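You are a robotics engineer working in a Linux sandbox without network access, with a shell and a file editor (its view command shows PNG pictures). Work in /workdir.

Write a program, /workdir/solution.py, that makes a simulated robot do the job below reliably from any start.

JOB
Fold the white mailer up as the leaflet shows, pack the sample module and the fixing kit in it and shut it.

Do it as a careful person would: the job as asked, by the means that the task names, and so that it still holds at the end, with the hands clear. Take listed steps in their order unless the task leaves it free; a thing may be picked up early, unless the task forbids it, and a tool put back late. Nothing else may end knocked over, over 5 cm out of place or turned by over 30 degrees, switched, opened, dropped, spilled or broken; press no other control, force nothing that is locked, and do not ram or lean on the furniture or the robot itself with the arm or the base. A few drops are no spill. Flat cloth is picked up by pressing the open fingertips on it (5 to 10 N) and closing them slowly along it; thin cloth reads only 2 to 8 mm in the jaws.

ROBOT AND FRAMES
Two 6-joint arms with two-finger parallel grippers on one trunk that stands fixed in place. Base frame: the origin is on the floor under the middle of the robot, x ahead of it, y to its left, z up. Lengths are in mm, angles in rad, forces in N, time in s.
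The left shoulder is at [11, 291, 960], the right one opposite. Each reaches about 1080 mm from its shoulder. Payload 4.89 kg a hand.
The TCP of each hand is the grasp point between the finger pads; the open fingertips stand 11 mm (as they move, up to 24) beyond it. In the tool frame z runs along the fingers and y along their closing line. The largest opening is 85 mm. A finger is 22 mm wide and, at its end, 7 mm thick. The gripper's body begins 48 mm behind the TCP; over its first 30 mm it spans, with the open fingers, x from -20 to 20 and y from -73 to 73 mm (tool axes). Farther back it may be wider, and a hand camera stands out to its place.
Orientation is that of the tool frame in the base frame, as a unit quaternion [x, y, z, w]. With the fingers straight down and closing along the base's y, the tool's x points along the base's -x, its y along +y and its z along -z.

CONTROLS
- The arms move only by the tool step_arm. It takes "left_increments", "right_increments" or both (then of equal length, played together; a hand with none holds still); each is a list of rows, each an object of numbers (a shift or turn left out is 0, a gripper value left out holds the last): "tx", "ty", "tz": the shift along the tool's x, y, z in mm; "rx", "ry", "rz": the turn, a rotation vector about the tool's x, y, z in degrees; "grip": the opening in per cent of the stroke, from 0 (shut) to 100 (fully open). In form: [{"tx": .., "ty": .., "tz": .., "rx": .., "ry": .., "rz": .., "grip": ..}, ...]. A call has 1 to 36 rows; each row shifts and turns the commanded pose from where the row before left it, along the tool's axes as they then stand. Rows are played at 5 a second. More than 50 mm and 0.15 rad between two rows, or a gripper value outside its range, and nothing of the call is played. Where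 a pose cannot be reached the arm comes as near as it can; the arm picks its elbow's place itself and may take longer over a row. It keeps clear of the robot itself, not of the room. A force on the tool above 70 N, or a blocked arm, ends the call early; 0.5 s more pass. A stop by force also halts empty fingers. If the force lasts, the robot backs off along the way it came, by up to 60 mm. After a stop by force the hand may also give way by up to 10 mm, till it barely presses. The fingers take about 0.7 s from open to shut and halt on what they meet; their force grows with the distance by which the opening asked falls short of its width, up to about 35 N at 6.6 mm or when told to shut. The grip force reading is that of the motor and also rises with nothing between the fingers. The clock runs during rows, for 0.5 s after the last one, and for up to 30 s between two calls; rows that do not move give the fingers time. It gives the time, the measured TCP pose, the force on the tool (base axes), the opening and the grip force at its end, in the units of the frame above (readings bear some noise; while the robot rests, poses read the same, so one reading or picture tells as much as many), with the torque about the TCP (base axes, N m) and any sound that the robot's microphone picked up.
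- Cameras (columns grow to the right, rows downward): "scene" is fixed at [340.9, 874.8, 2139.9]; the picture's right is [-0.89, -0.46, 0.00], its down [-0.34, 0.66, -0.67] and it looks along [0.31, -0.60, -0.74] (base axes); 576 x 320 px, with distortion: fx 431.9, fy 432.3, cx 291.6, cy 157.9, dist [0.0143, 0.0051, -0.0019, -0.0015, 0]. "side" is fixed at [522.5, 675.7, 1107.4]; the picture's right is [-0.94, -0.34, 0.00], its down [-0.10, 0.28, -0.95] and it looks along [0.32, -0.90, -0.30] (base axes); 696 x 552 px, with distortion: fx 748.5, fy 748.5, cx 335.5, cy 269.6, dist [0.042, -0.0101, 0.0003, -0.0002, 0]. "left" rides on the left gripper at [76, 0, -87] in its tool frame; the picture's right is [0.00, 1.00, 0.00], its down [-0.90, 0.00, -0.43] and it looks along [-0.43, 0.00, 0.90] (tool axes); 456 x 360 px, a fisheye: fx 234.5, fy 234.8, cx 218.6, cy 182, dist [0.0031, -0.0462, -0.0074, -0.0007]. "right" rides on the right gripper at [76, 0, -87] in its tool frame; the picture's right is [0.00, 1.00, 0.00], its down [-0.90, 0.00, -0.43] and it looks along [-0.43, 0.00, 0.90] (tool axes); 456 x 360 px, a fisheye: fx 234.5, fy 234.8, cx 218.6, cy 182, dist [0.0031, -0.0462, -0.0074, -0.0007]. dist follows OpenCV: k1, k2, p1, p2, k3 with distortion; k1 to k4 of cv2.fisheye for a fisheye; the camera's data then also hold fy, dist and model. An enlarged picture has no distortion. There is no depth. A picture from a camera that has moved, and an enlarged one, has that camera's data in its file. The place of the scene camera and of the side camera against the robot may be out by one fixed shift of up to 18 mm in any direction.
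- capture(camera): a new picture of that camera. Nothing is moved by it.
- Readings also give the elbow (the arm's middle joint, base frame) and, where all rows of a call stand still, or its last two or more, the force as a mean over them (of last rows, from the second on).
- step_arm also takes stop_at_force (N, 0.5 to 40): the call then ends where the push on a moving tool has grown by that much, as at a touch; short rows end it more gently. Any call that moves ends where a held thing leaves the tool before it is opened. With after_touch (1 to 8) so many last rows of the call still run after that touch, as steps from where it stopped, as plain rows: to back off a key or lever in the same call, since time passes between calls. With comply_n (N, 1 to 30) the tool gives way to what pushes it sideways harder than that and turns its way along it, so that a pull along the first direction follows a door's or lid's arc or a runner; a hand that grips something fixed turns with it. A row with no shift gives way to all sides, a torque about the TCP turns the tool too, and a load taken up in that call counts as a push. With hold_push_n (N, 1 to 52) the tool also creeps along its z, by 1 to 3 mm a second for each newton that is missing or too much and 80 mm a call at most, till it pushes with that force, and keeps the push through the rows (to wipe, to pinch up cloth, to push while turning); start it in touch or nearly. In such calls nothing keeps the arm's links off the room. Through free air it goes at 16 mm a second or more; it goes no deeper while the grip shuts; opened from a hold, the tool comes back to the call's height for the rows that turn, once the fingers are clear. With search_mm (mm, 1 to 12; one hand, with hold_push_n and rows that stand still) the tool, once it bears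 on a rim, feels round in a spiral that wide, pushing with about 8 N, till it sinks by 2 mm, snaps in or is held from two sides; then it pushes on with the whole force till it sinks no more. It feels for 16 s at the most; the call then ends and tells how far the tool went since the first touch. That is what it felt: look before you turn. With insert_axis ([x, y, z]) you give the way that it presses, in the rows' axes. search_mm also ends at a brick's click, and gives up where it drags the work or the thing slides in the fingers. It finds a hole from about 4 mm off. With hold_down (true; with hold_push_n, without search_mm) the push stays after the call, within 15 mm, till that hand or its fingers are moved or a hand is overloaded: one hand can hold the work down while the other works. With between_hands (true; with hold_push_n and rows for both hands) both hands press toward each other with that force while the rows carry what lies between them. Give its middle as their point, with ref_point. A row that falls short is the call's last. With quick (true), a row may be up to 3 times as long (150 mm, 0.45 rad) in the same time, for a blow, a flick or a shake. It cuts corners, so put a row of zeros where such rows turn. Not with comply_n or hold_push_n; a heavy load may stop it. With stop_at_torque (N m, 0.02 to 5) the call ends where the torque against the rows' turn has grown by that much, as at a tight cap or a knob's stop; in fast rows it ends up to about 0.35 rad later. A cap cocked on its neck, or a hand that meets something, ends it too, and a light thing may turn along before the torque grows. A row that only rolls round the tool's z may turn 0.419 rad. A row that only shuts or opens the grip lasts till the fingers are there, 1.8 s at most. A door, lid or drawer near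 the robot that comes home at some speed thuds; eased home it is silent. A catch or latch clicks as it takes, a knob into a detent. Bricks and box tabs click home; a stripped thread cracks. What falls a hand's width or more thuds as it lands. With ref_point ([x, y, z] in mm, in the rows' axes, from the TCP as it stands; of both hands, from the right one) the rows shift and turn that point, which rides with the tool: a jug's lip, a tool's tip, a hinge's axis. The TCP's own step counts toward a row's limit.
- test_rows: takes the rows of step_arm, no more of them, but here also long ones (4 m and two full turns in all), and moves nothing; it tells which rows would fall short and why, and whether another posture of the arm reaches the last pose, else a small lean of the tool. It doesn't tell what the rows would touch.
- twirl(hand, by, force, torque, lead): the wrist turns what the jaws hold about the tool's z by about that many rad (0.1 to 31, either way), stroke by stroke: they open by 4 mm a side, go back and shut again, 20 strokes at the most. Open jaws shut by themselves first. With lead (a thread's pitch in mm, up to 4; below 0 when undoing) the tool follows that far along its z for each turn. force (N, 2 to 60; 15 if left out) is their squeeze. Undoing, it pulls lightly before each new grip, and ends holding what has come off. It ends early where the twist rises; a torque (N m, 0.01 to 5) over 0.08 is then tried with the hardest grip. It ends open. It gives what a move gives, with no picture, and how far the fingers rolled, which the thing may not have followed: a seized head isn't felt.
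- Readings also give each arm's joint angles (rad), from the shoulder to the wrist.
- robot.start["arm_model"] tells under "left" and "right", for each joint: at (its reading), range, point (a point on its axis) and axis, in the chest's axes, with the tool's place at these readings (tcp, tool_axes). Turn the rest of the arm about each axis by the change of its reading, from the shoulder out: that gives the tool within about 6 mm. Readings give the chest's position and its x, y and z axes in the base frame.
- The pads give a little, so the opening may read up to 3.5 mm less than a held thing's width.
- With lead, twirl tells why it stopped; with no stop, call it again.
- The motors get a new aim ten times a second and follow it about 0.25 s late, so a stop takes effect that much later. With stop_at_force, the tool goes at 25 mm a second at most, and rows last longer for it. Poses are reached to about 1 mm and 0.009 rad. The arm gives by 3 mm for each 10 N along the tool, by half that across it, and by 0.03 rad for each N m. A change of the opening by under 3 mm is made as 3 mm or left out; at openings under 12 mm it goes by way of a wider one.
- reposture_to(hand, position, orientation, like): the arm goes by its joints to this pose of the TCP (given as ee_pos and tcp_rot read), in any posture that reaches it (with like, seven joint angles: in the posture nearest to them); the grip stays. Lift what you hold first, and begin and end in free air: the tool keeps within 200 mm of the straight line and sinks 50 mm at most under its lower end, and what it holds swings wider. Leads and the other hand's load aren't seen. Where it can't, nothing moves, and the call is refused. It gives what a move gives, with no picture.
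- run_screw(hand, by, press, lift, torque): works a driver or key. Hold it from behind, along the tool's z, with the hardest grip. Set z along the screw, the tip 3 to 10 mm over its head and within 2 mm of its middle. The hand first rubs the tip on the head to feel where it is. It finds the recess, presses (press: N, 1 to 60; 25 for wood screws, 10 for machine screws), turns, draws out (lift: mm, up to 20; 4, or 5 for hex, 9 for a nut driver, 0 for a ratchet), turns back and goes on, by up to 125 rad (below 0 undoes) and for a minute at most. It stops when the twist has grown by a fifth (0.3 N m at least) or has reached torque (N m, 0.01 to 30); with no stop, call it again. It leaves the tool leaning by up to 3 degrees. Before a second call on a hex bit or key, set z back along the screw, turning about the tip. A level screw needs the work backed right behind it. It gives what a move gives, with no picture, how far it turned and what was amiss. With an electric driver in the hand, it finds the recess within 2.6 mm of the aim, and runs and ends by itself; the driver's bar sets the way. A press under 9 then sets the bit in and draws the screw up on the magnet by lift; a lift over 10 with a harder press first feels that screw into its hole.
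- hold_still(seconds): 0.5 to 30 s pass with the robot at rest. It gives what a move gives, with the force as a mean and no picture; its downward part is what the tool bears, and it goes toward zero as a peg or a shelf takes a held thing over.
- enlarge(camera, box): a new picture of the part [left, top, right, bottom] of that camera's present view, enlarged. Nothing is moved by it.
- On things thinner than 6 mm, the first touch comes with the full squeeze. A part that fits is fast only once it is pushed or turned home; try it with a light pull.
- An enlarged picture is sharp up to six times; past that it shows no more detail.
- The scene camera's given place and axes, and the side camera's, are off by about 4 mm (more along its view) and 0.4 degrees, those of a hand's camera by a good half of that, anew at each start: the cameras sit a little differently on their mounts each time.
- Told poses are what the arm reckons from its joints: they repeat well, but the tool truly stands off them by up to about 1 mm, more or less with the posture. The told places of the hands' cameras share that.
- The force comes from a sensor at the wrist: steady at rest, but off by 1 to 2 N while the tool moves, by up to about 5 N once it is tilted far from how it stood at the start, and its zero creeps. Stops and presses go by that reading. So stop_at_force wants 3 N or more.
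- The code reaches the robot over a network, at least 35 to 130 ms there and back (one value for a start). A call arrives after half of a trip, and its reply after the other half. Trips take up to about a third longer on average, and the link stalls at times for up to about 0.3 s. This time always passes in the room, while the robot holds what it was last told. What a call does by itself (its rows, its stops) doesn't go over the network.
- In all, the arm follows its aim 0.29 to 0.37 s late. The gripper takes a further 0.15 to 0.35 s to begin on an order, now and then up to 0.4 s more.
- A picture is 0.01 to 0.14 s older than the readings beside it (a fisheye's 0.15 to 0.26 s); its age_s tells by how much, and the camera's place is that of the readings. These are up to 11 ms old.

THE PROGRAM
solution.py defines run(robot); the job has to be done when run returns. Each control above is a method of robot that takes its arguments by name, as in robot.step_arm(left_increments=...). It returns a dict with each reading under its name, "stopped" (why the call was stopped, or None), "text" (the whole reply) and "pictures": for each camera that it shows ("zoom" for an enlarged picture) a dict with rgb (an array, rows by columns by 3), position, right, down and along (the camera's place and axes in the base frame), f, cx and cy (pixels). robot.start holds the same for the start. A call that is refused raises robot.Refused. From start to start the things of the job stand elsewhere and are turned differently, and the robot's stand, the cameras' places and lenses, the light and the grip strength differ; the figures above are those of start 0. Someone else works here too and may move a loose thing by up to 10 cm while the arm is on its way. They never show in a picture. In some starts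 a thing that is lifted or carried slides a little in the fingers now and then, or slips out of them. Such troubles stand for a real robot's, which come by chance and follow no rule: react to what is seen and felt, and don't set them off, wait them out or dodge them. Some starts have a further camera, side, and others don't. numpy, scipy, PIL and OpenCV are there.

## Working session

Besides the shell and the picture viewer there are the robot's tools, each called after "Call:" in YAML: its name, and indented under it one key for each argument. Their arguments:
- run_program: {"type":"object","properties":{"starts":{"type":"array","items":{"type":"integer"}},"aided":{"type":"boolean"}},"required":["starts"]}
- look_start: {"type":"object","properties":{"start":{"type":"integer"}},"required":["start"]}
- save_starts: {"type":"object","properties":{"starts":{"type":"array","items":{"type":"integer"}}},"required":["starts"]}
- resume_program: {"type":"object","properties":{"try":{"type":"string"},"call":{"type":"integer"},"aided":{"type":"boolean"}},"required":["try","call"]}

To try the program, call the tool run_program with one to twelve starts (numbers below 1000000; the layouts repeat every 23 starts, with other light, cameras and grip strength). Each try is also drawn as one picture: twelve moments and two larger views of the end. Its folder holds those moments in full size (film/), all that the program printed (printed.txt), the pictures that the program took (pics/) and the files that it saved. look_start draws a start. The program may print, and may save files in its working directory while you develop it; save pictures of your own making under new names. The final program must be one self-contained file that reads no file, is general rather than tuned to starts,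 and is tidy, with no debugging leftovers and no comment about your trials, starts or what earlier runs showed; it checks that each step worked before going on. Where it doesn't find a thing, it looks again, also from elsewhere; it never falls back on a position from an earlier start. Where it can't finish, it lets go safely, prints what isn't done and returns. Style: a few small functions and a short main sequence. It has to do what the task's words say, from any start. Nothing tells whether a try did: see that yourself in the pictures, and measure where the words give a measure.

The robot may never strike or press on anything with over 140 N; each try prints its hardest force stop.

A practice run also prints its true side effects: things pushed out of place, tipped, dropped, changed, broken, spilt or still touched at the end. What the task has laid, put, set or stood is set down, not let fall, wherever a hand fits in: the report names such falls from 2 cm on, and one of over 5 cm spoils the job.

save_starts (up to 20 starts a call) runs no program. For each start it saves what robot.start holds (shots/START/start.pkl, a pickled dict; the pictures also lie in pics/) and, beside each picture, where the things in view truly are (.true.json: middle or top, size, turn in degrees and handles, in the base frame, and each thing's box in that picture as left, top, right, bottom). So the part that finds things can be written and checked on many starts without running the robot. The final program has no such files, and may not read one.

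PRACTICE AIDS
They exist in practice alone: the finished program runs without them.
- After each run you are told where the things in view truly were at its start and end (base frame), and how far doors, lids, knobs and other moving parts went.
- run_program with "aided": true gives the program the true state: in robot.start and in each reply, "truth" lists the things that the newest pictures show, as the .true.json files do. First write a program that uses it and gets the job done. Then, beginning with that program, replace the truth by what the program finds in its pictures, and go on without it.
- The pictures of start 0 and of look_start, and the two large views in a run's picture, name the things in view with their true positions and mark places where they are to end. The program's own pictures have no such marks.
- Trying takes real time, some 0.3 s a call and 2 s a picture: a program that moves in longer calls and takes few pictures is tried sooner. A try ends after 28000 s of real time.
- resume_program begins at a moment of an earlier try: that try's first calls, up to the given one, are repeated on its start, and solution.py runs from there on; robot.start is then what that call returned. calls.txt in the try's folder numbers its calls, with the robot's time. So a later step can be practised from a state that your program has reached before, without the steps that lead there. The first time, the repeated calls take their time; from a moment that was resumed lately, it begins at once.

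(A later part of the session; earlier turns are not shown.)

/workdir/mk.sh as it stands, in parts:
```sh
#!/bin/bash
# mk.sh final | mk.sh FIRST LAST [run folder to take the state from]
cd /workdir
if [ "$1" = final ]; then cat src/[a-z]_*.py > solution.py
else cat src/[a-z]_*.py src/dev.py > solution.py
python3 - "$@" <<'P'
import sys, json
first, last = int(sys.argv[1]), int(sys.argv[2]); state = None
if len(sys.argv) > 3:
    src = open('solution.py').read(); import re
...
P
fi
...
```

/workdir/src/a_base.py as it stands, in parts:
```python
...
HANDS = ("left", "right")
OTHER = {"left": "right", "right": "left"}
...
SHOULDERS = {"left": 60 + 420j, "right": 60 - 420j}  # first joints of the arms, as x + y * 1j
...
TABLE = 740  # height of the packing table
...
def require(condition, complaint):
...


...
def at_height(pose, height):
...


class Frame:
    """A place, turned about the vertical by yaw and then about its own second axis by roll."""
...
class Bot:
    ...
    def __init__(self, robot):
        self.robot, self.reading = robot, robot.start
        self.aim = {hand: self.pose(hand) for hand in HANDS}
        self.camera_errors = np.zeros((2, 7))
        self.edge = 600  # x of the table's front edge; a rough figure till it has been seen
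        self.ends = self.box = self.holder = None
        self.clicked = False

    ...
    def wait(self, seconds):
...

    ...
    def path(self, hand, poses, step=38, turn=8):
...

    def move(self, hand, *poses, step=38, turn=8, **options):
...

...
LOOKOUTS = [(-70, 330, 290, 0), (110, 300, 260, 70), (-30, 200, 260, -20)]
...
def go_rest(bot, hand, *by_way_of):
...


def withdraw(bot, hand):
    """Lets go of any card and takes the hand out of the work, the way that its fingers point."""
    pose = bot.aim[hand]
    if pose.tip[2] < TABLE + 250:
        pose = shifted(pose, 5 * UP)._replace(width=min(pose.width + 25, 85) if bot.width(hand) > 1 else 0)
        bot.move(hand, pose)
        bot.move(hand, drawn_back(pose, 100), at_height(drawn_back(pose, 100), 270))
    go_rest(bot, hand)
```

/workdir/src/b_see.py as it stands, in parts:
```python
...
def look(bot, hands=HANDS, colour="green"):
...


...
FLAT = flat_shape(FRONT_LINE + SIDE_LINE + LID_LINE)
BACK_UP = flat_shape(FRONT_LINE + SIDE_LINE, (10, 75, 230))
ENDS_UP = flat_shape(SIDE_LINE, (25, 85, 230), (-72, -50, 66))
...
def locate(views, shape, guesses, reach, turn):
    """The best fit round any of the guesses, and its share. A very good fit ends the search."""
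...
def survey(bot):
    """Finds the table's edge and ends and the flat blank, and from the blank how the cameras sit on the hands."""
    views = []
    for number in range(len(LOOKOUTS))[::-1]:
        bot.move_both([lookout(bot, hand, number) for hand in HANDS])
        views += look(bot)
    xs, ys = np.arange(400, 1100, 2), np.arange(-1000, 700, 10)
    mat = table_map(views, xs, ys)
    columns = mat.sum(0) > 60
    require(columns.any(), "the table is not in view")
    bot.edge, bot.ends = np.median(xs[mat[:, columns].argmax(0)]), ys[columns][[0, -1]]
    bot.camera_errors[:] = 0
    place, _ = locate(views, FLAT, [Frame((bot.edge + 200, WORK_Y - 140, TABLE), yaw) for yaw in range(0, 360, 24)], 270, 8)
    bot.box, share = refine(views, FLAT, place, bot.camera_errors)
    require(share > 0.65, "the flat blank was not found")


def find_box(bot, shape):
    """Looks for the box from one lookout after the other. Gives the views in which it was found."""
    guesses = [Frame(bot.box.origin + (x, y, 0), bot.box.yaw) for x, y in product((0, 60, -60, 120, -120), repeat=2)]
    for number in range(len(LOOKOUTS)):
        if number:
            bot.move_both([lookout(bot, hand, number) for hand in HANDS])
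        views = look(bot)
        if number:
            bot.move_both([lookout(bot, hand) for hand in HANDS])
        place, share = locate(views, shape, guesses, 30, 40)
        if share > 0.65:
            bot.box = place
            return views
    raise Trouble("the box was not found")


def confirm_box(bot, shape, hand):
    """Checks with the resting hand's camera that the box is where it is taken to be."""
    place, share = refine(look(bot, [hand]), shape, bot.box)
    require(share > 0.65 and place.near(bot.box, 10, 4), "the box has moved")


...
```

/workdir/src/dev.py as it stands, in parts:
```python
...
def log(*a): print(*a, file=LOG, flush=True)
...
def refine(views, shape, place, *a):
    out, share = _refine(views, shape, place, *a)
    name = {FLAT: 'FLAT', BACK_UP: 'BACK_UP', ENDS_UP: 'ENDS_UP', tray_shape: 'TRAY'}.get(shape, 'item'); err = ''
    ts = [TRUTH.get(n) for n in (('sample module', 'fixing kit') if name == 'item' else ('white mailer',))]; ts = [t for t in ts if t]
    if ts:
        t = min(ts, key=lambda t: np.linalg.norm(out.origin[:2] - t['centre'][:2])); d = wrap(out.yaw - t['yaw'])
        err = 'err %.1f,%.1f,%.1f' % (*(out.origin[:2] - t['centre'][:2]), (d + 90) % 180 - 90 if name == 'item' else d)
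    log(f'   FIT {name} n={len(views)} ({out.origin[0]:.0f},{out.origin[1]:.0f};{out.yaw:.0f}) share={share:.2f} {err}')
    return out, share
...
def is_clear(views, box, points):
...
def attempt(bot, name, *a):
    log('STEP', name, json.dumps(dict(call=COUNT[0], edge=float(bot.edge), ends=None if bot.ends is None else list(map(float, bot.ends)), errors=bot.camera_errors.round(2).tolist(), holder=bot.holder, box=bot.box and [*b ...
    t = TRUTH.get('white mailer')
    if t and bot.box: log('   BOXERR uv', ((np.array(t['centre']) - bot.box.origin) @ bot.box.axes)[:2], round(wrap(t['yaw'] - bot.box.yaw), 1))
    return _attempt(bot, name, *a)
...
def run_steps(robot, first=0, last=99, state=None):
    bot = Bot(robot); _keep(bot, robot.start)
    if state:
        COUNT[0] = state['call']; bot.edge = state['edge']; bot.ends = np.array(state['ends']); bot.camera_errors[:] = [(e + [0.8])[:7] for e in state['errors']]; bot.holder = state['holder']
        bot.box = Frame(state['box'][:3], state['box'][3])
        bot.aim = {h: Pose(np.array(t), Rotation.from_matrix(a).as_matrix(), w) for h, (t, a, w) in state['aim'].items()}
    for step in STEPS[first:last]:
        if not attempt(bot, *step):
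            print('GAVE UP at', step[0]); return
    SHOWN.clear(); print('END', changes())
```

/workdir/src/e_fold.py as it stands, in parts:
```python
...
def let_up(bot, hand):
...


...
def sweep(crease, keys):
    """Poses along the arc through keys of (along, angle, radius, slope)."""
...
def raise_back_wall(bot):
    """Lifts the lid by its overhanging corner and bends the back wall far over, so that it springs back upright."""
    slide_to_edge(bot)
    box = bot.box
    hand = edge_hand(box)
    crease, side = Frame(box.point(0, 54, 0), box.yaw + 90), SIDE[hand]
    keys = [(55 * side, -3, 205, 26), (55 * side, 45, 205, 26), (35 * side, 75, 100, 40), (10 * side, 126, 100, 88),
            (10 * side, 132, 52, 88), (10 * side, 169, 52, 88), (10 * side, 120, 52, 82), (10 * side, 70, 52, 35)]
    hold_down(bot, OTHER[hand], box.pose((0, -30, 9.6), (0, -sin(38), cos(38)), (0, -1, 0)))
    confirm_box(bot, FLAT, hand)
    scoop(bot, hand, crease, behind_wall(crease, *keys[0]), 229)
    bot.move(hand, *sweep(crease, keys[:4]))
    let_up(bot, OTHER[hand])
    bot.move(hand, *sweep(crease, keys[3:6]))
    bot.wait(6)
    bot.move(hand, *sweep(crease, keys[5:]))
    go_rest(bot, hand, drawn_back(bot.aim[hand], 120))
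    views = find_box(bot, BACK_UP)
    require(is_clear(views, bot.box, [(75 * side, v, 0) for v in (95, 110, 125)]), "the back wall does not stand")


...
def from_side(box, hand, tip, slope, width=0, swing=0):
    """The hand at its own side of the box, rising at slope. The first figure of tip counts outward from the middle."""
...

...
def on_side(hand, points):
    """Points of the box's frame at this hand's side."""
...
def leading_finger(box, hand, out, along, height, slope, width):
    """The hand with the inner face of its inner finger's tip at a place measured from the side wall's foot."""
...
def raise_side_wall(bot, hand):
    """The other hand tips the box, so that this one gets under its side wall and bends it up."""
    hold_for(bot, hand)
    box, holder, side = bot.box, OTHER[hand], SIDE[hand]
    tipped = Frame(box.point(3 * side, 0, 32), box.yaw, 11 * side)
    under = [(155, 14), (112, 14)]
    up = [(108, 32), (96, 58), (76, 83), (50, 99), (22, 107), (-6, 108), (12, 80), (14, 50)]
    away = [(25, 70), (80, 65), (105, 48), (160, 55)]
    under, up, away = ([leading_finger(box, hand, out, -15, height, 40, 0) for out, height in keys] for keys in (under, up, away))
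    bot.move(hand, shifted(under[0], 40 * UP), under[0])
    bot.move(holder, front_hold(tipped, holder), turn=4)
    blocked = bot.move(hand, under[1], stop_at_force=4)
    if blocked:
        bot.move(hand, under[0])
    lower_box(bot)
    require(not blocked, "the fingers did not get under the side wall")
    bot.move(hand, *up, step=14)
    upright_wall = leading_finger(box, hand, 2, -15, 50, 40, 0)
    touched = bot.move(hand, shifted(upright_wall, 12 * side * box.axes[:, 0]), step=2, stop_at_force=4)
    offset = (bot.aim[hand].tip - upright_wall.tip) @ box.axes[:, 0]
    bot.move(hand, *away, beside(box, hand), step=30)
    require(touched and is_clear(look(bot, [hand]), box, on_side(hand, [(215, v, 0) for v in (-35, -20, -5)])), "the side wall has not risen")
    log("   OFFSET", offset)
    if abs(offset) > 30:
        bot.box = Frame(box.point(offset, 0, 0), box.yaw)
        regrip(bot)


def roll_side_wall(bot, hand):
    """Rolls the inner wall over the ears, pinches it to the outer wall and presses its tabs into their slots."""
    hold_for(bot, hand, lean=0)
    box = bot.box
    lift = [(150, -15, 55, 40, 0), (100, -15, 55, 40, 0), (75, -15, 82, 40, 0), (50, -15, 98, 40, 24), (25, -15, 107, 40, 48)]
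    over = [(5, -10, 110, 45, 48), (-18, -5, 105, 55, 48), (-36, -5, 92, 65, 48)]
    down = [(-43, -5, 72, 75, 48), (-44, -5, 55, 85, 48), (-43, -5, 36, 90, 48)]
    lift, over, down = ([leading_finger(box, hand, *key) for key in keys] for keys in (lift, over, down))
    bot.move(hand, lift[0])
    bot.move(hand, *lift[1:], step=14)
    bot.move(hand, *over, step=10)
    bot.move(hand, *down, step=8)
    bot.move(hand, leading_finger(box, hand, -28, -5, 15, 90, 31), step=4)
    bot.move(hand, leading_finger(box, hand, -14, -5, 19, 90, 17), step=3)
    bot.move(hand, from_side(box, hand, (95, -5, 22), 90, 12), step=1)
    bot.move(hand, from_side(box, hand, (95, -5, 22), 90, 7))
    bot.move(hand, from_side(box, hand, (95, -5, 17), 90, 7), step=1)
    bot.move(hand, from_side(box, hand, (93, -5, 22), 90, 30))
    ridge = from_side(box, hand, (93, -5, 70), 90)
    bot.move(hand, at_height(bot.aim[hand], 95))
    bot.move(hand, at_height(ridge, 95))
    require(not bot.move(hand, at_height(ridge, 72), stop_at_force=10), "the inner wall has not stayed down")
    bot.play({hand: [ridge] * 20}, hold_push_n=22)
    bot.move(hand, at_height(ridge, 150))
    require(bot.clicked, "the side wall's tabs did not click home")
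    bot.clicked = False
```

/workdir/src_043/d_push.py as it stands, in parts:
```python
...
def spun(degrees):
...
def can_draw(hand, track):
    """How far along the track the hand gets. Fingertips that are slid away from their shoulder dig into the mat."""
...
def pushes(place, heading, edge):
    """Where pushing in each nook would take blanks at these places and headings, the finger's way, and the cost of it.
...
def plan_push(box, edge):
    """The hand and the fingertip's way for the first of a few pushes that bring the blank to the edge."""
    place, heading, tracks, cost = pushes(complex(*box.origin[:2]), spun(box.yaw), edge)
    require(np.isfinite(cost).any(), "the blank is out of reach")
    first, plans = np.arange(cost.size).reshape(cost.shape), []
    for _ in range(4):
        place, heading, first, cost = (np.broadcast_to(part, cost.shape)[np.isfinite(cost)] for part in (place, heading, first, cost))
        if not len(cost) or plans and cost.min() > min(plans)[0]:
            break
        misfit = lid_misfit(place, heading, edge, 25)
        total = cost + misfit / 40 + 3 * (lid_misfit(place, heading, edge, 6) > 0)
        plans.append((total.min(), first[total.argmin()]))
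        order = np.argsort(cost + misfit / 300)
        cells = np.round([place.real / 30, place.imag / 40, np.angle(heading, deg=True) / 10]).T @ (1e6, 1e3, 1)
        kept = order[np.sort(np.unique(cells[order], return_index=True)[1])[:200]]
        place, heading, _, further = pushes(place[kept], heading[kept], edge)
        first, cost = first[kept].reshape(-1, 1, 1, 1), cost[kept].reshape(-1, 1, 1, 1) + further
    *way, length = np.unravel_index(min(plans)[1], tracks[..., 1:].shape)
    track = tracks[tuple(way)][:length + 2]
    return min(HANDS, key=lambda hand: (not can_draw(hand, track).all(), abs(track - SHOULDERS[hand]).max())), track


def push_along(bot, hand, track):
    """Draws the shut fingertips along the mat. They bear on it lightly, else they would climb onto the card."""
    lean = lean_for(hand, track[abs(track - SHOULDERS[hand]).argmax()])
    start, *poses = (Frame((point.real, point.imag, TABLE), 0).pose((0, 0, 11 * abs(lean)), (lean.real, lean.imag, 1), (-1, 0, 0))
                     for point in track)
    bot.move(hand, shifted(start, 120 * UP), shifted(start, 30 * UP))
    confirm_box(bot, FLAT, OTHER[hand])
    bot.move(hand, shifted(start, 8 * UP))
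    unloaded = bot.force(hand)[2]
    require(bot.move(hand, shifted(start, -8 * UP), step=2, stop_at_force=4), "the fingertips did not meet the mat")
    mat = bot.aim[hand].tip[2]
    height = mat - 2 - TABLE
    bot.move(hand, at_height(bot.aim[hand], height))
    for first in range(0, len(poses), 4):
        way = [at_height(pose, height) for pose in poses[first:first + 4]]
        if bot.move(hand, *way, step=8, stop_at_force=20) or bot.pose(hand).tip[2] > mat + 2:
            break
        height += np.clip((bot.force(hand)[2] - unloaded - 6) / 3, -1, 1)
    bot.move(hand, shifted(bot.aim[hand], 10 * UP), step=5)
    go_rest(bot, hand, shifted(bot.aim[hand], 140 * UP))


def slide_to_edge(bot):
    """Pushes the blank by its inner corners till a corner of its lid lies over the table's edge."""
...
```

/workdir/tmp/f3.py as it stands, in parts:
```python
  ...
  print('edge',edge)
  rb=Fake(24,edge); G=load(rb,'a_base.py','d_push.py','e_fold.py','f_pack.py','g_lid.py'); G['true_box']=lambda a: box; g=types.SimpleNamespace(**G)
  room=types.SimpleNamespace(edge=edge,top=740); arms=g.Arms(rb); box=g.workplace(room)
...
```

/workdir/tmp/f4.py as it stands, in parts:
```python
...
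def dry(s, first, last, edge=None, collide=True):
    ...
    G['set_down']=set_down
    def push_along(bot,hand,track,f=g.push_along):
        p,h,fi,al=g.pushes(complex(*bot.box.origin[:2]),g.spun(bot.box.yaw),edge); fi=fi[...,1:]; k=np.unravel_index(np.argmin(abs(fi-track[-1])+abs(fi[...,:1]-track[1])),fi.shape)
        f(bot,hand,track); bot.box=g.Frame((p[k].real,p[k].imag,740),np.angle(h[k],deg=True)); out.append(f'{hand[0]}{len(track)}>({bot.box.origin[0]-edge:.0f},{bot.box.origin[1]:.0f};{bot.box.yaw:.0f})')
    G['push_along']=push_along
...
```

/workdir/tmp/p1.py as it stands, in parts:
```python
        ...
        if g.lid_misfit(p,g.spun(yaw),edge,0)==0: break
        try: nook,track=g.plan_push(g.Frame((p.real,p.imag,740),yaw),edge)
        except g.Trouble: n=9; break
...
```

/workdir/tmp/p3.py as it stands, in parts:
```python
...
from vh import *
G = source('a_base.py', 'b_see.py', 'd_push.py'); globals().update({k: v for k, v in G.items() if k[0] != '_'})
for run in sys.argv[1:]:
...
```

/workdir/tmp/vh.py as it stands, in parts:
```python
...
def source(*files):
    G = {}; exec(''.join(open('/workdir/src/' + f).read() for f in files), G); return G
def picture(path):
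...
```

View /workdir/tmp/a.png

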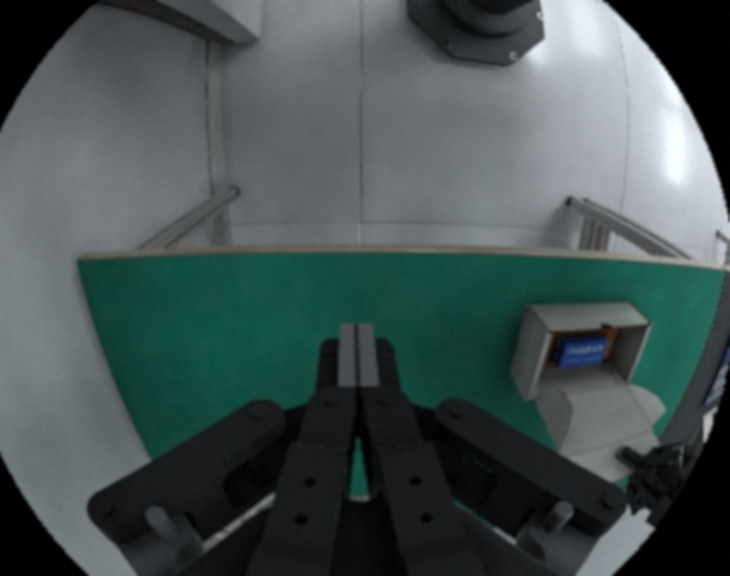

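```bash
cd /workdir && cat > tmp/ed.py <<'P'
def sub(p,*pairs):
    p='/workdir/src/'+p; s=open(p).read()
    for a,b in pairs:
        assert s.count(a)==1,(p,a,s.count(a)); s=s.replace(a,b)
    open(p,'w').write(s)
P
python3 - <<'P'
import sys,re; sys.path.insert(0,'/workdir/tmp')
from ed import sub
for f in ('d_push.py','e_fold.py','f_pack.py','g_lid.py'):
    p='/workdir/src/'+f; s=open(p).read()
    s=re.sub(r'find_box\(bot, \w+\)','find_box(bot)',s); s=re.sub(r'confirm_box\(bot, \w+, ','confirm_box(bot, ',s); open(p,'w').write(s)
sub('a_base.py',("self.ends = self.box = self.holder = None","self.ends = None  # y of the table's two ends\n        self.box = self.outline = self.holder = None  # the box's place, its present shape and the hand that has it"))
sub('b_see.py',("def find_box(bot, shape):","def find_box(bot):"),("def confirm_box(bot, shape, hand):","def confirm_box(bot, hand):"),
("refine(look(bot, [hand]), shape, bot.box)","refine(look(bot, [hand]), bot.outline, bot.box)"),
('''    guesses = [Frame(bot.box.origin + (x, y, 0), bot.box.yaw) for x, y in product((0, 60, -60, 120, -120), repeat=2)]
    for number in range(len(LOOKOUTS)):
''','''    shifts = (0, 60, -60, 120, -120)
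    for number in range(len(LOOKOUTS)):
'''),
('''        place, share = locate(views, shape, guesses, 30, 40)
''','''        turns = (0, 70, -70) if number else (0,)
        guesses = [Frame(bot.box.origin + (x, y, 0), bot.box.yaw + turn) for turn, x, y in product(turns, shifts, shifts)]
        place, share = locate(views, bot.outline, guesses, 30, 40)
'''),
('''    require(share > 0.65, "the flat blank was not found")
''','''    require(share > 0.65, "the flat blank was not found")
    bot.outline = FLAT
'''))
sub('d_push.py',('''    """The hand and the fingertip's way for the first of a few pushes that bring the blank to the edge."""
    place, heading, tracks, cost = pushes(complex(*box.origin[:2]), spun(box.yaw), edge)
''','''    """The first of a few pushes that bring the blank to the edge: the hand, its fingertips' way and the blank's."""
    places, headings, tracks, cost = pushes(complex(*box.origin[:2]), spun(box.yaw), edge)
'''),("    first, plans = np.arange(cost.size).reshape(cost.shape), []","    place, heading, first, plans = places, headings, np.arange(cost.size).reshape(cost.shape), []"),
('''    *way, length = np.unravel_index(min(plans)[1], tracks[..., 1:].shape)
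    track = tracks[tuple(way)][:length + 2]
    return min(HANDS, key=lambda hand: (not can_draw(hand, track).all(), abs(track - SHOULDERS[hand]).max())), track
''','''    _, nook, slant, length = np.unravel_index(min(plans)[1], places.shape)
    track = tracks[0, nook, slant, :length + 2]
    hand = min(HANDS, key=lambda hand: (not can_draw(hand, track).all(), abs(track - SHOULDERS[hand]).max()))
    return hand, track, [Frame((place.real, place.imag, TABLE), np.angle(heading, deg=True))
                         for place, heading in zip(places[0, nook, slant], headings[0, nook, slant])]
'''),("def push_along(bot, hand, track):","def push_along(bot, hand, track, places):"),
('''        way = [at_height(pose, height) for pose in poses[first:first + 4]]
''','''        way, bot.box = [at_height(pose, height) for pose in poses[first:first + 4]], places[first]
'''))
sub('e_fold.py',('''    slide_to_edge(bot)
    box = bot.box
''','''    if bot.outline is FLAT:
        slide_to_edge(bot)
    else:
        find_box(bot)
    box = bot.box
'''),
("(10 * side, 169, 52, 88), (10 * side, 120, 52, 82), (10 * side, 70, 52, 35)]","(10 * side, 155, 52, 88), (10 * side, 169, 52, 88),\n            (10 * side, 120, 52, 82), (10 * side, 70, 52, 35)]"),
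('''    bot.move(hand, *sweep(crease, keys[:4]))
    let_up(bot, OTHER[hand])
    bot.move(hand, *sweep(crease, keys[3:6]))
    bot.wait(6)
    bot.move(hand, *sweep(crease, keys[5:]))
''','''    bot.outline = BACK_UP
    bot.move(hand, *sweep(crease, keys[:4]))
    let_up(bot, OTHER[hand])
    for stage, seconds in ((keys[3:6], 3), (keys[5:7], 5)):  # the crease needs time to yield
        bot.move(hand, *sweep(crease, stage))
        bot.wait(seconds)
    bot.move(hand, *sweep(crease, keys[6:]))
'''),
('''    bot.move(hand, *sweep(crease, keys[:4]))
    bot.wait(4)
''','''    bot.outline = ENDS_UP
    bot.move(hand, *sweep(crease, keys[:4]))
    bot.wait(4)
'''),
("leading_finger(box, hand, 2, -15, 50, 40, 0)","leading_finger(box, hand, 0.8, -15, 50, 40, 0)"),("if abs(offset) > 30:","if abs(offset) > 2.2:"),
('''    bot.clicked = False''','''    bot.clicked, bot.outline = False, tray_shape'''))
sub('g_lid.py',('''    go_rest(bot, hand)
    require(is_clear(look(bot, [hand]), bot.box, on_side(hand, [(u, 56, 125) for u in (120, 127, 134)])), "the wing still sticks out")
''','''    bot.move(hand, from_side(bot.box, hand, (200, 30, 210), 60))
    views = look(bot, [hand])
    go_rest(bot, hand)
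    require(is_clear(views, bot.box, on_side(hand, [(u, 56, 125) for u in (120, 127, 134)])), "the wing still sticks out")
'''))
sub('dev.py',("holder=bot.holder,","holder=bot.holder, outline={FLAT: 'FLAT', BACK_UP: 'BACK_UP', ENDS_UP: 'ENDS_UP', tray_shape: 'tray_shape', None: None}[bot.outline],"),
("        bot.box = Frame(state","        bot.outline = globals()[state.get('outline') or ('FLAT' if first <= 3 else 'BACK_UP' if first == 4 else 'ENDS_UP' if first < 13 else 'tray_shape')]\n        bot.box = Frame(state"),
("    log(f'   FIT {name}","    if share > 0.4: log(f'   FIT {name}"))
P
sed -i 's/def push_along(bot,hand,track,f=g.push_along)/def push_along(bot,hand,track,pl,f=g.push_along)/; s/f(bot,hand,track); bot.box/f(bot,hand,track,pl); bot.box/; s/bot.box=fr(.white mailer.);/& bot.outline=g.FLAT;/' tmp/f4.py; sed -i 's/nook,track=g.plan_push/nook,track,_=g.plan_push/' tmp/p1.py; python3 tmp/f4.py 0 20 0 3 2>&1 | tail -20; for s in 70 74 88; do ./seg.sh 045_start$s "raising the front" "packing the sample" 200 | grep -E "STEP|roll|carry_by|lean_lid" | grep -E "STEP|B=|rt=|lt=|ri=|li=|click|STOP" | sed -E 's/^#[0-9]+ //; s/ (lfe|rfe|lbe|rbe|lw|rw)=-?[0-9]+//g' | cut -c1-100 | head -$((s==70?70:0)); done
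```

```text
== 0 edge 594 ends [-780  420]
180s row643   leaning the lid back joint(16, 'wrist', 'r')
297s row1052   standing the back wall upright joint(18, 'wrist', 'r')
   r16>(152,-3;-145) r21>(66,25;165) 483s
== 3 edge 642 ends [-830  370]
153s row560   raising the front wall joint(17, 'j3', 'l')
179s row648   leaning the lid back joint(16, 'wrist', 'r')
297s row1056   standing the back wall upright joint(18, 'wrist', 'r')
   r17>(123,-217;-2) r12>(81,-132;20) 482s
STEP raising the front wall
carry_by_lid:620 l F=0,0,0 w=2.8 z=189 B=85 box(673,-158,743;15,1) 
carry_by_lid:624 l F=0,0,-1 w=2.8 z=224 B=78 box(673,-157,771;15,9) 
carry_by_lid:625 l F=0,0,0 w=2.8 z=192 B=84 box(656,-66,745;-65,2) 
carry_by_lid:626 l F=1,0,0 w=85.2 z=191 B=86 lo=0 box(656,-66,741;-65,0) 
STEP setting the box square
STEP leaning the lid back
lean_lid_back:760 r F=0,-1,4 w=2.8 z=127 B=81 
lean_lid_back:762 r F=4,0,8 w=3.2 z=111 B=88 L=-42 
lean_lid_back:764 r F=0,-2,7 w=3.2 z=126 B=90 L=-16 
lean_lid_back:766 r F=0,-1,2 w=0.0 z=169 B=88 
STEP folding the right ears in
STEP folding the left ears in
STEP raising the left wall
STEP raising the right wall
STEP standing the back wall upright
lean_lid_back:760 r F=1,-1,4 w=3.2 z=121 B=81 L=-18 
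lean_lid_back:762 r F=4,-3,6 w=3.2 z=111 B=89 L=-43 
lean_lid_back:764 r F=0,-1,6 w=2.8 z=126 B=92 L=-17 
lean_lid_back:766 r F=0,0,3 w=0.0 z=170 B=90 
STEP locking the right wall
roll:835 r F=0,-2,3 w=48.0 z=89 ro=78 rt=3 ri=2 
roll:836 r F=0,-2,3 w=48.0 z=83 ro=90 rt=42 ri=13 
roll:837 r F=-1,0,3 w=48.4 z=37 rt=99 ri=30 
roll:838 r F=0,2,2 w=30.8 z=16 ri=59 
roll:839 r F=-1,4,0 w=18.4 z=19 rt=78 ri=92 box(706,-60,743;-90,0) 
roll:840 r F=-1,1,-1 w=11.6 z=22 ri=102 STOP stopped in row 4 (right hand): the held thing left the 
roll:842 r F=-3,1,6 w=9.6 z=21 rt=80 ri=100 
roll:843 r F=0,0,0 w=30.0 z=22 heard: click, click
roll:848 r F=-6,0,22 w=0.0 z=67 rt=91 ri=89 
STEP locking the left wall
roll:835 l F=-2,2,2 w=48.0 z=89 lo=78 lt=3 li=2 
roll:836 l F=0,2,2 w=48.0 z=84 lo=90 lt=44 li=13 
roll:837 l F=0,-1,2 w=48.0 z=38 lt=100 li=26 
roll:838 l F=0,-1,1 w=30.8 z=16 li=57 
roll:839 l F=0,-2,-1 w=19.2 z=20 lt=80 li=88 box(707,-58,743;-90,0) 
roll:840 l F=-1,-1,-3 w=14.0 z=22 lt=71 li=104 
roll:841 l F=0,3,-3 w=9.2 z=22 li=110 box(708,-60,743;-90,0) 
roll:843 l F=0,0,0 w=29.6 z=23 lt=77 li=102 
roll:848 l F=-5,0,22 w=0.0 z=66 lt=94 li=86 heard: click, click
roll:849 l F=0,0,0 w=0.0 z=138 B=89 
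```

```bash
cd /workdir && ./mk.sh 0 99
```

```text
(no output)
```

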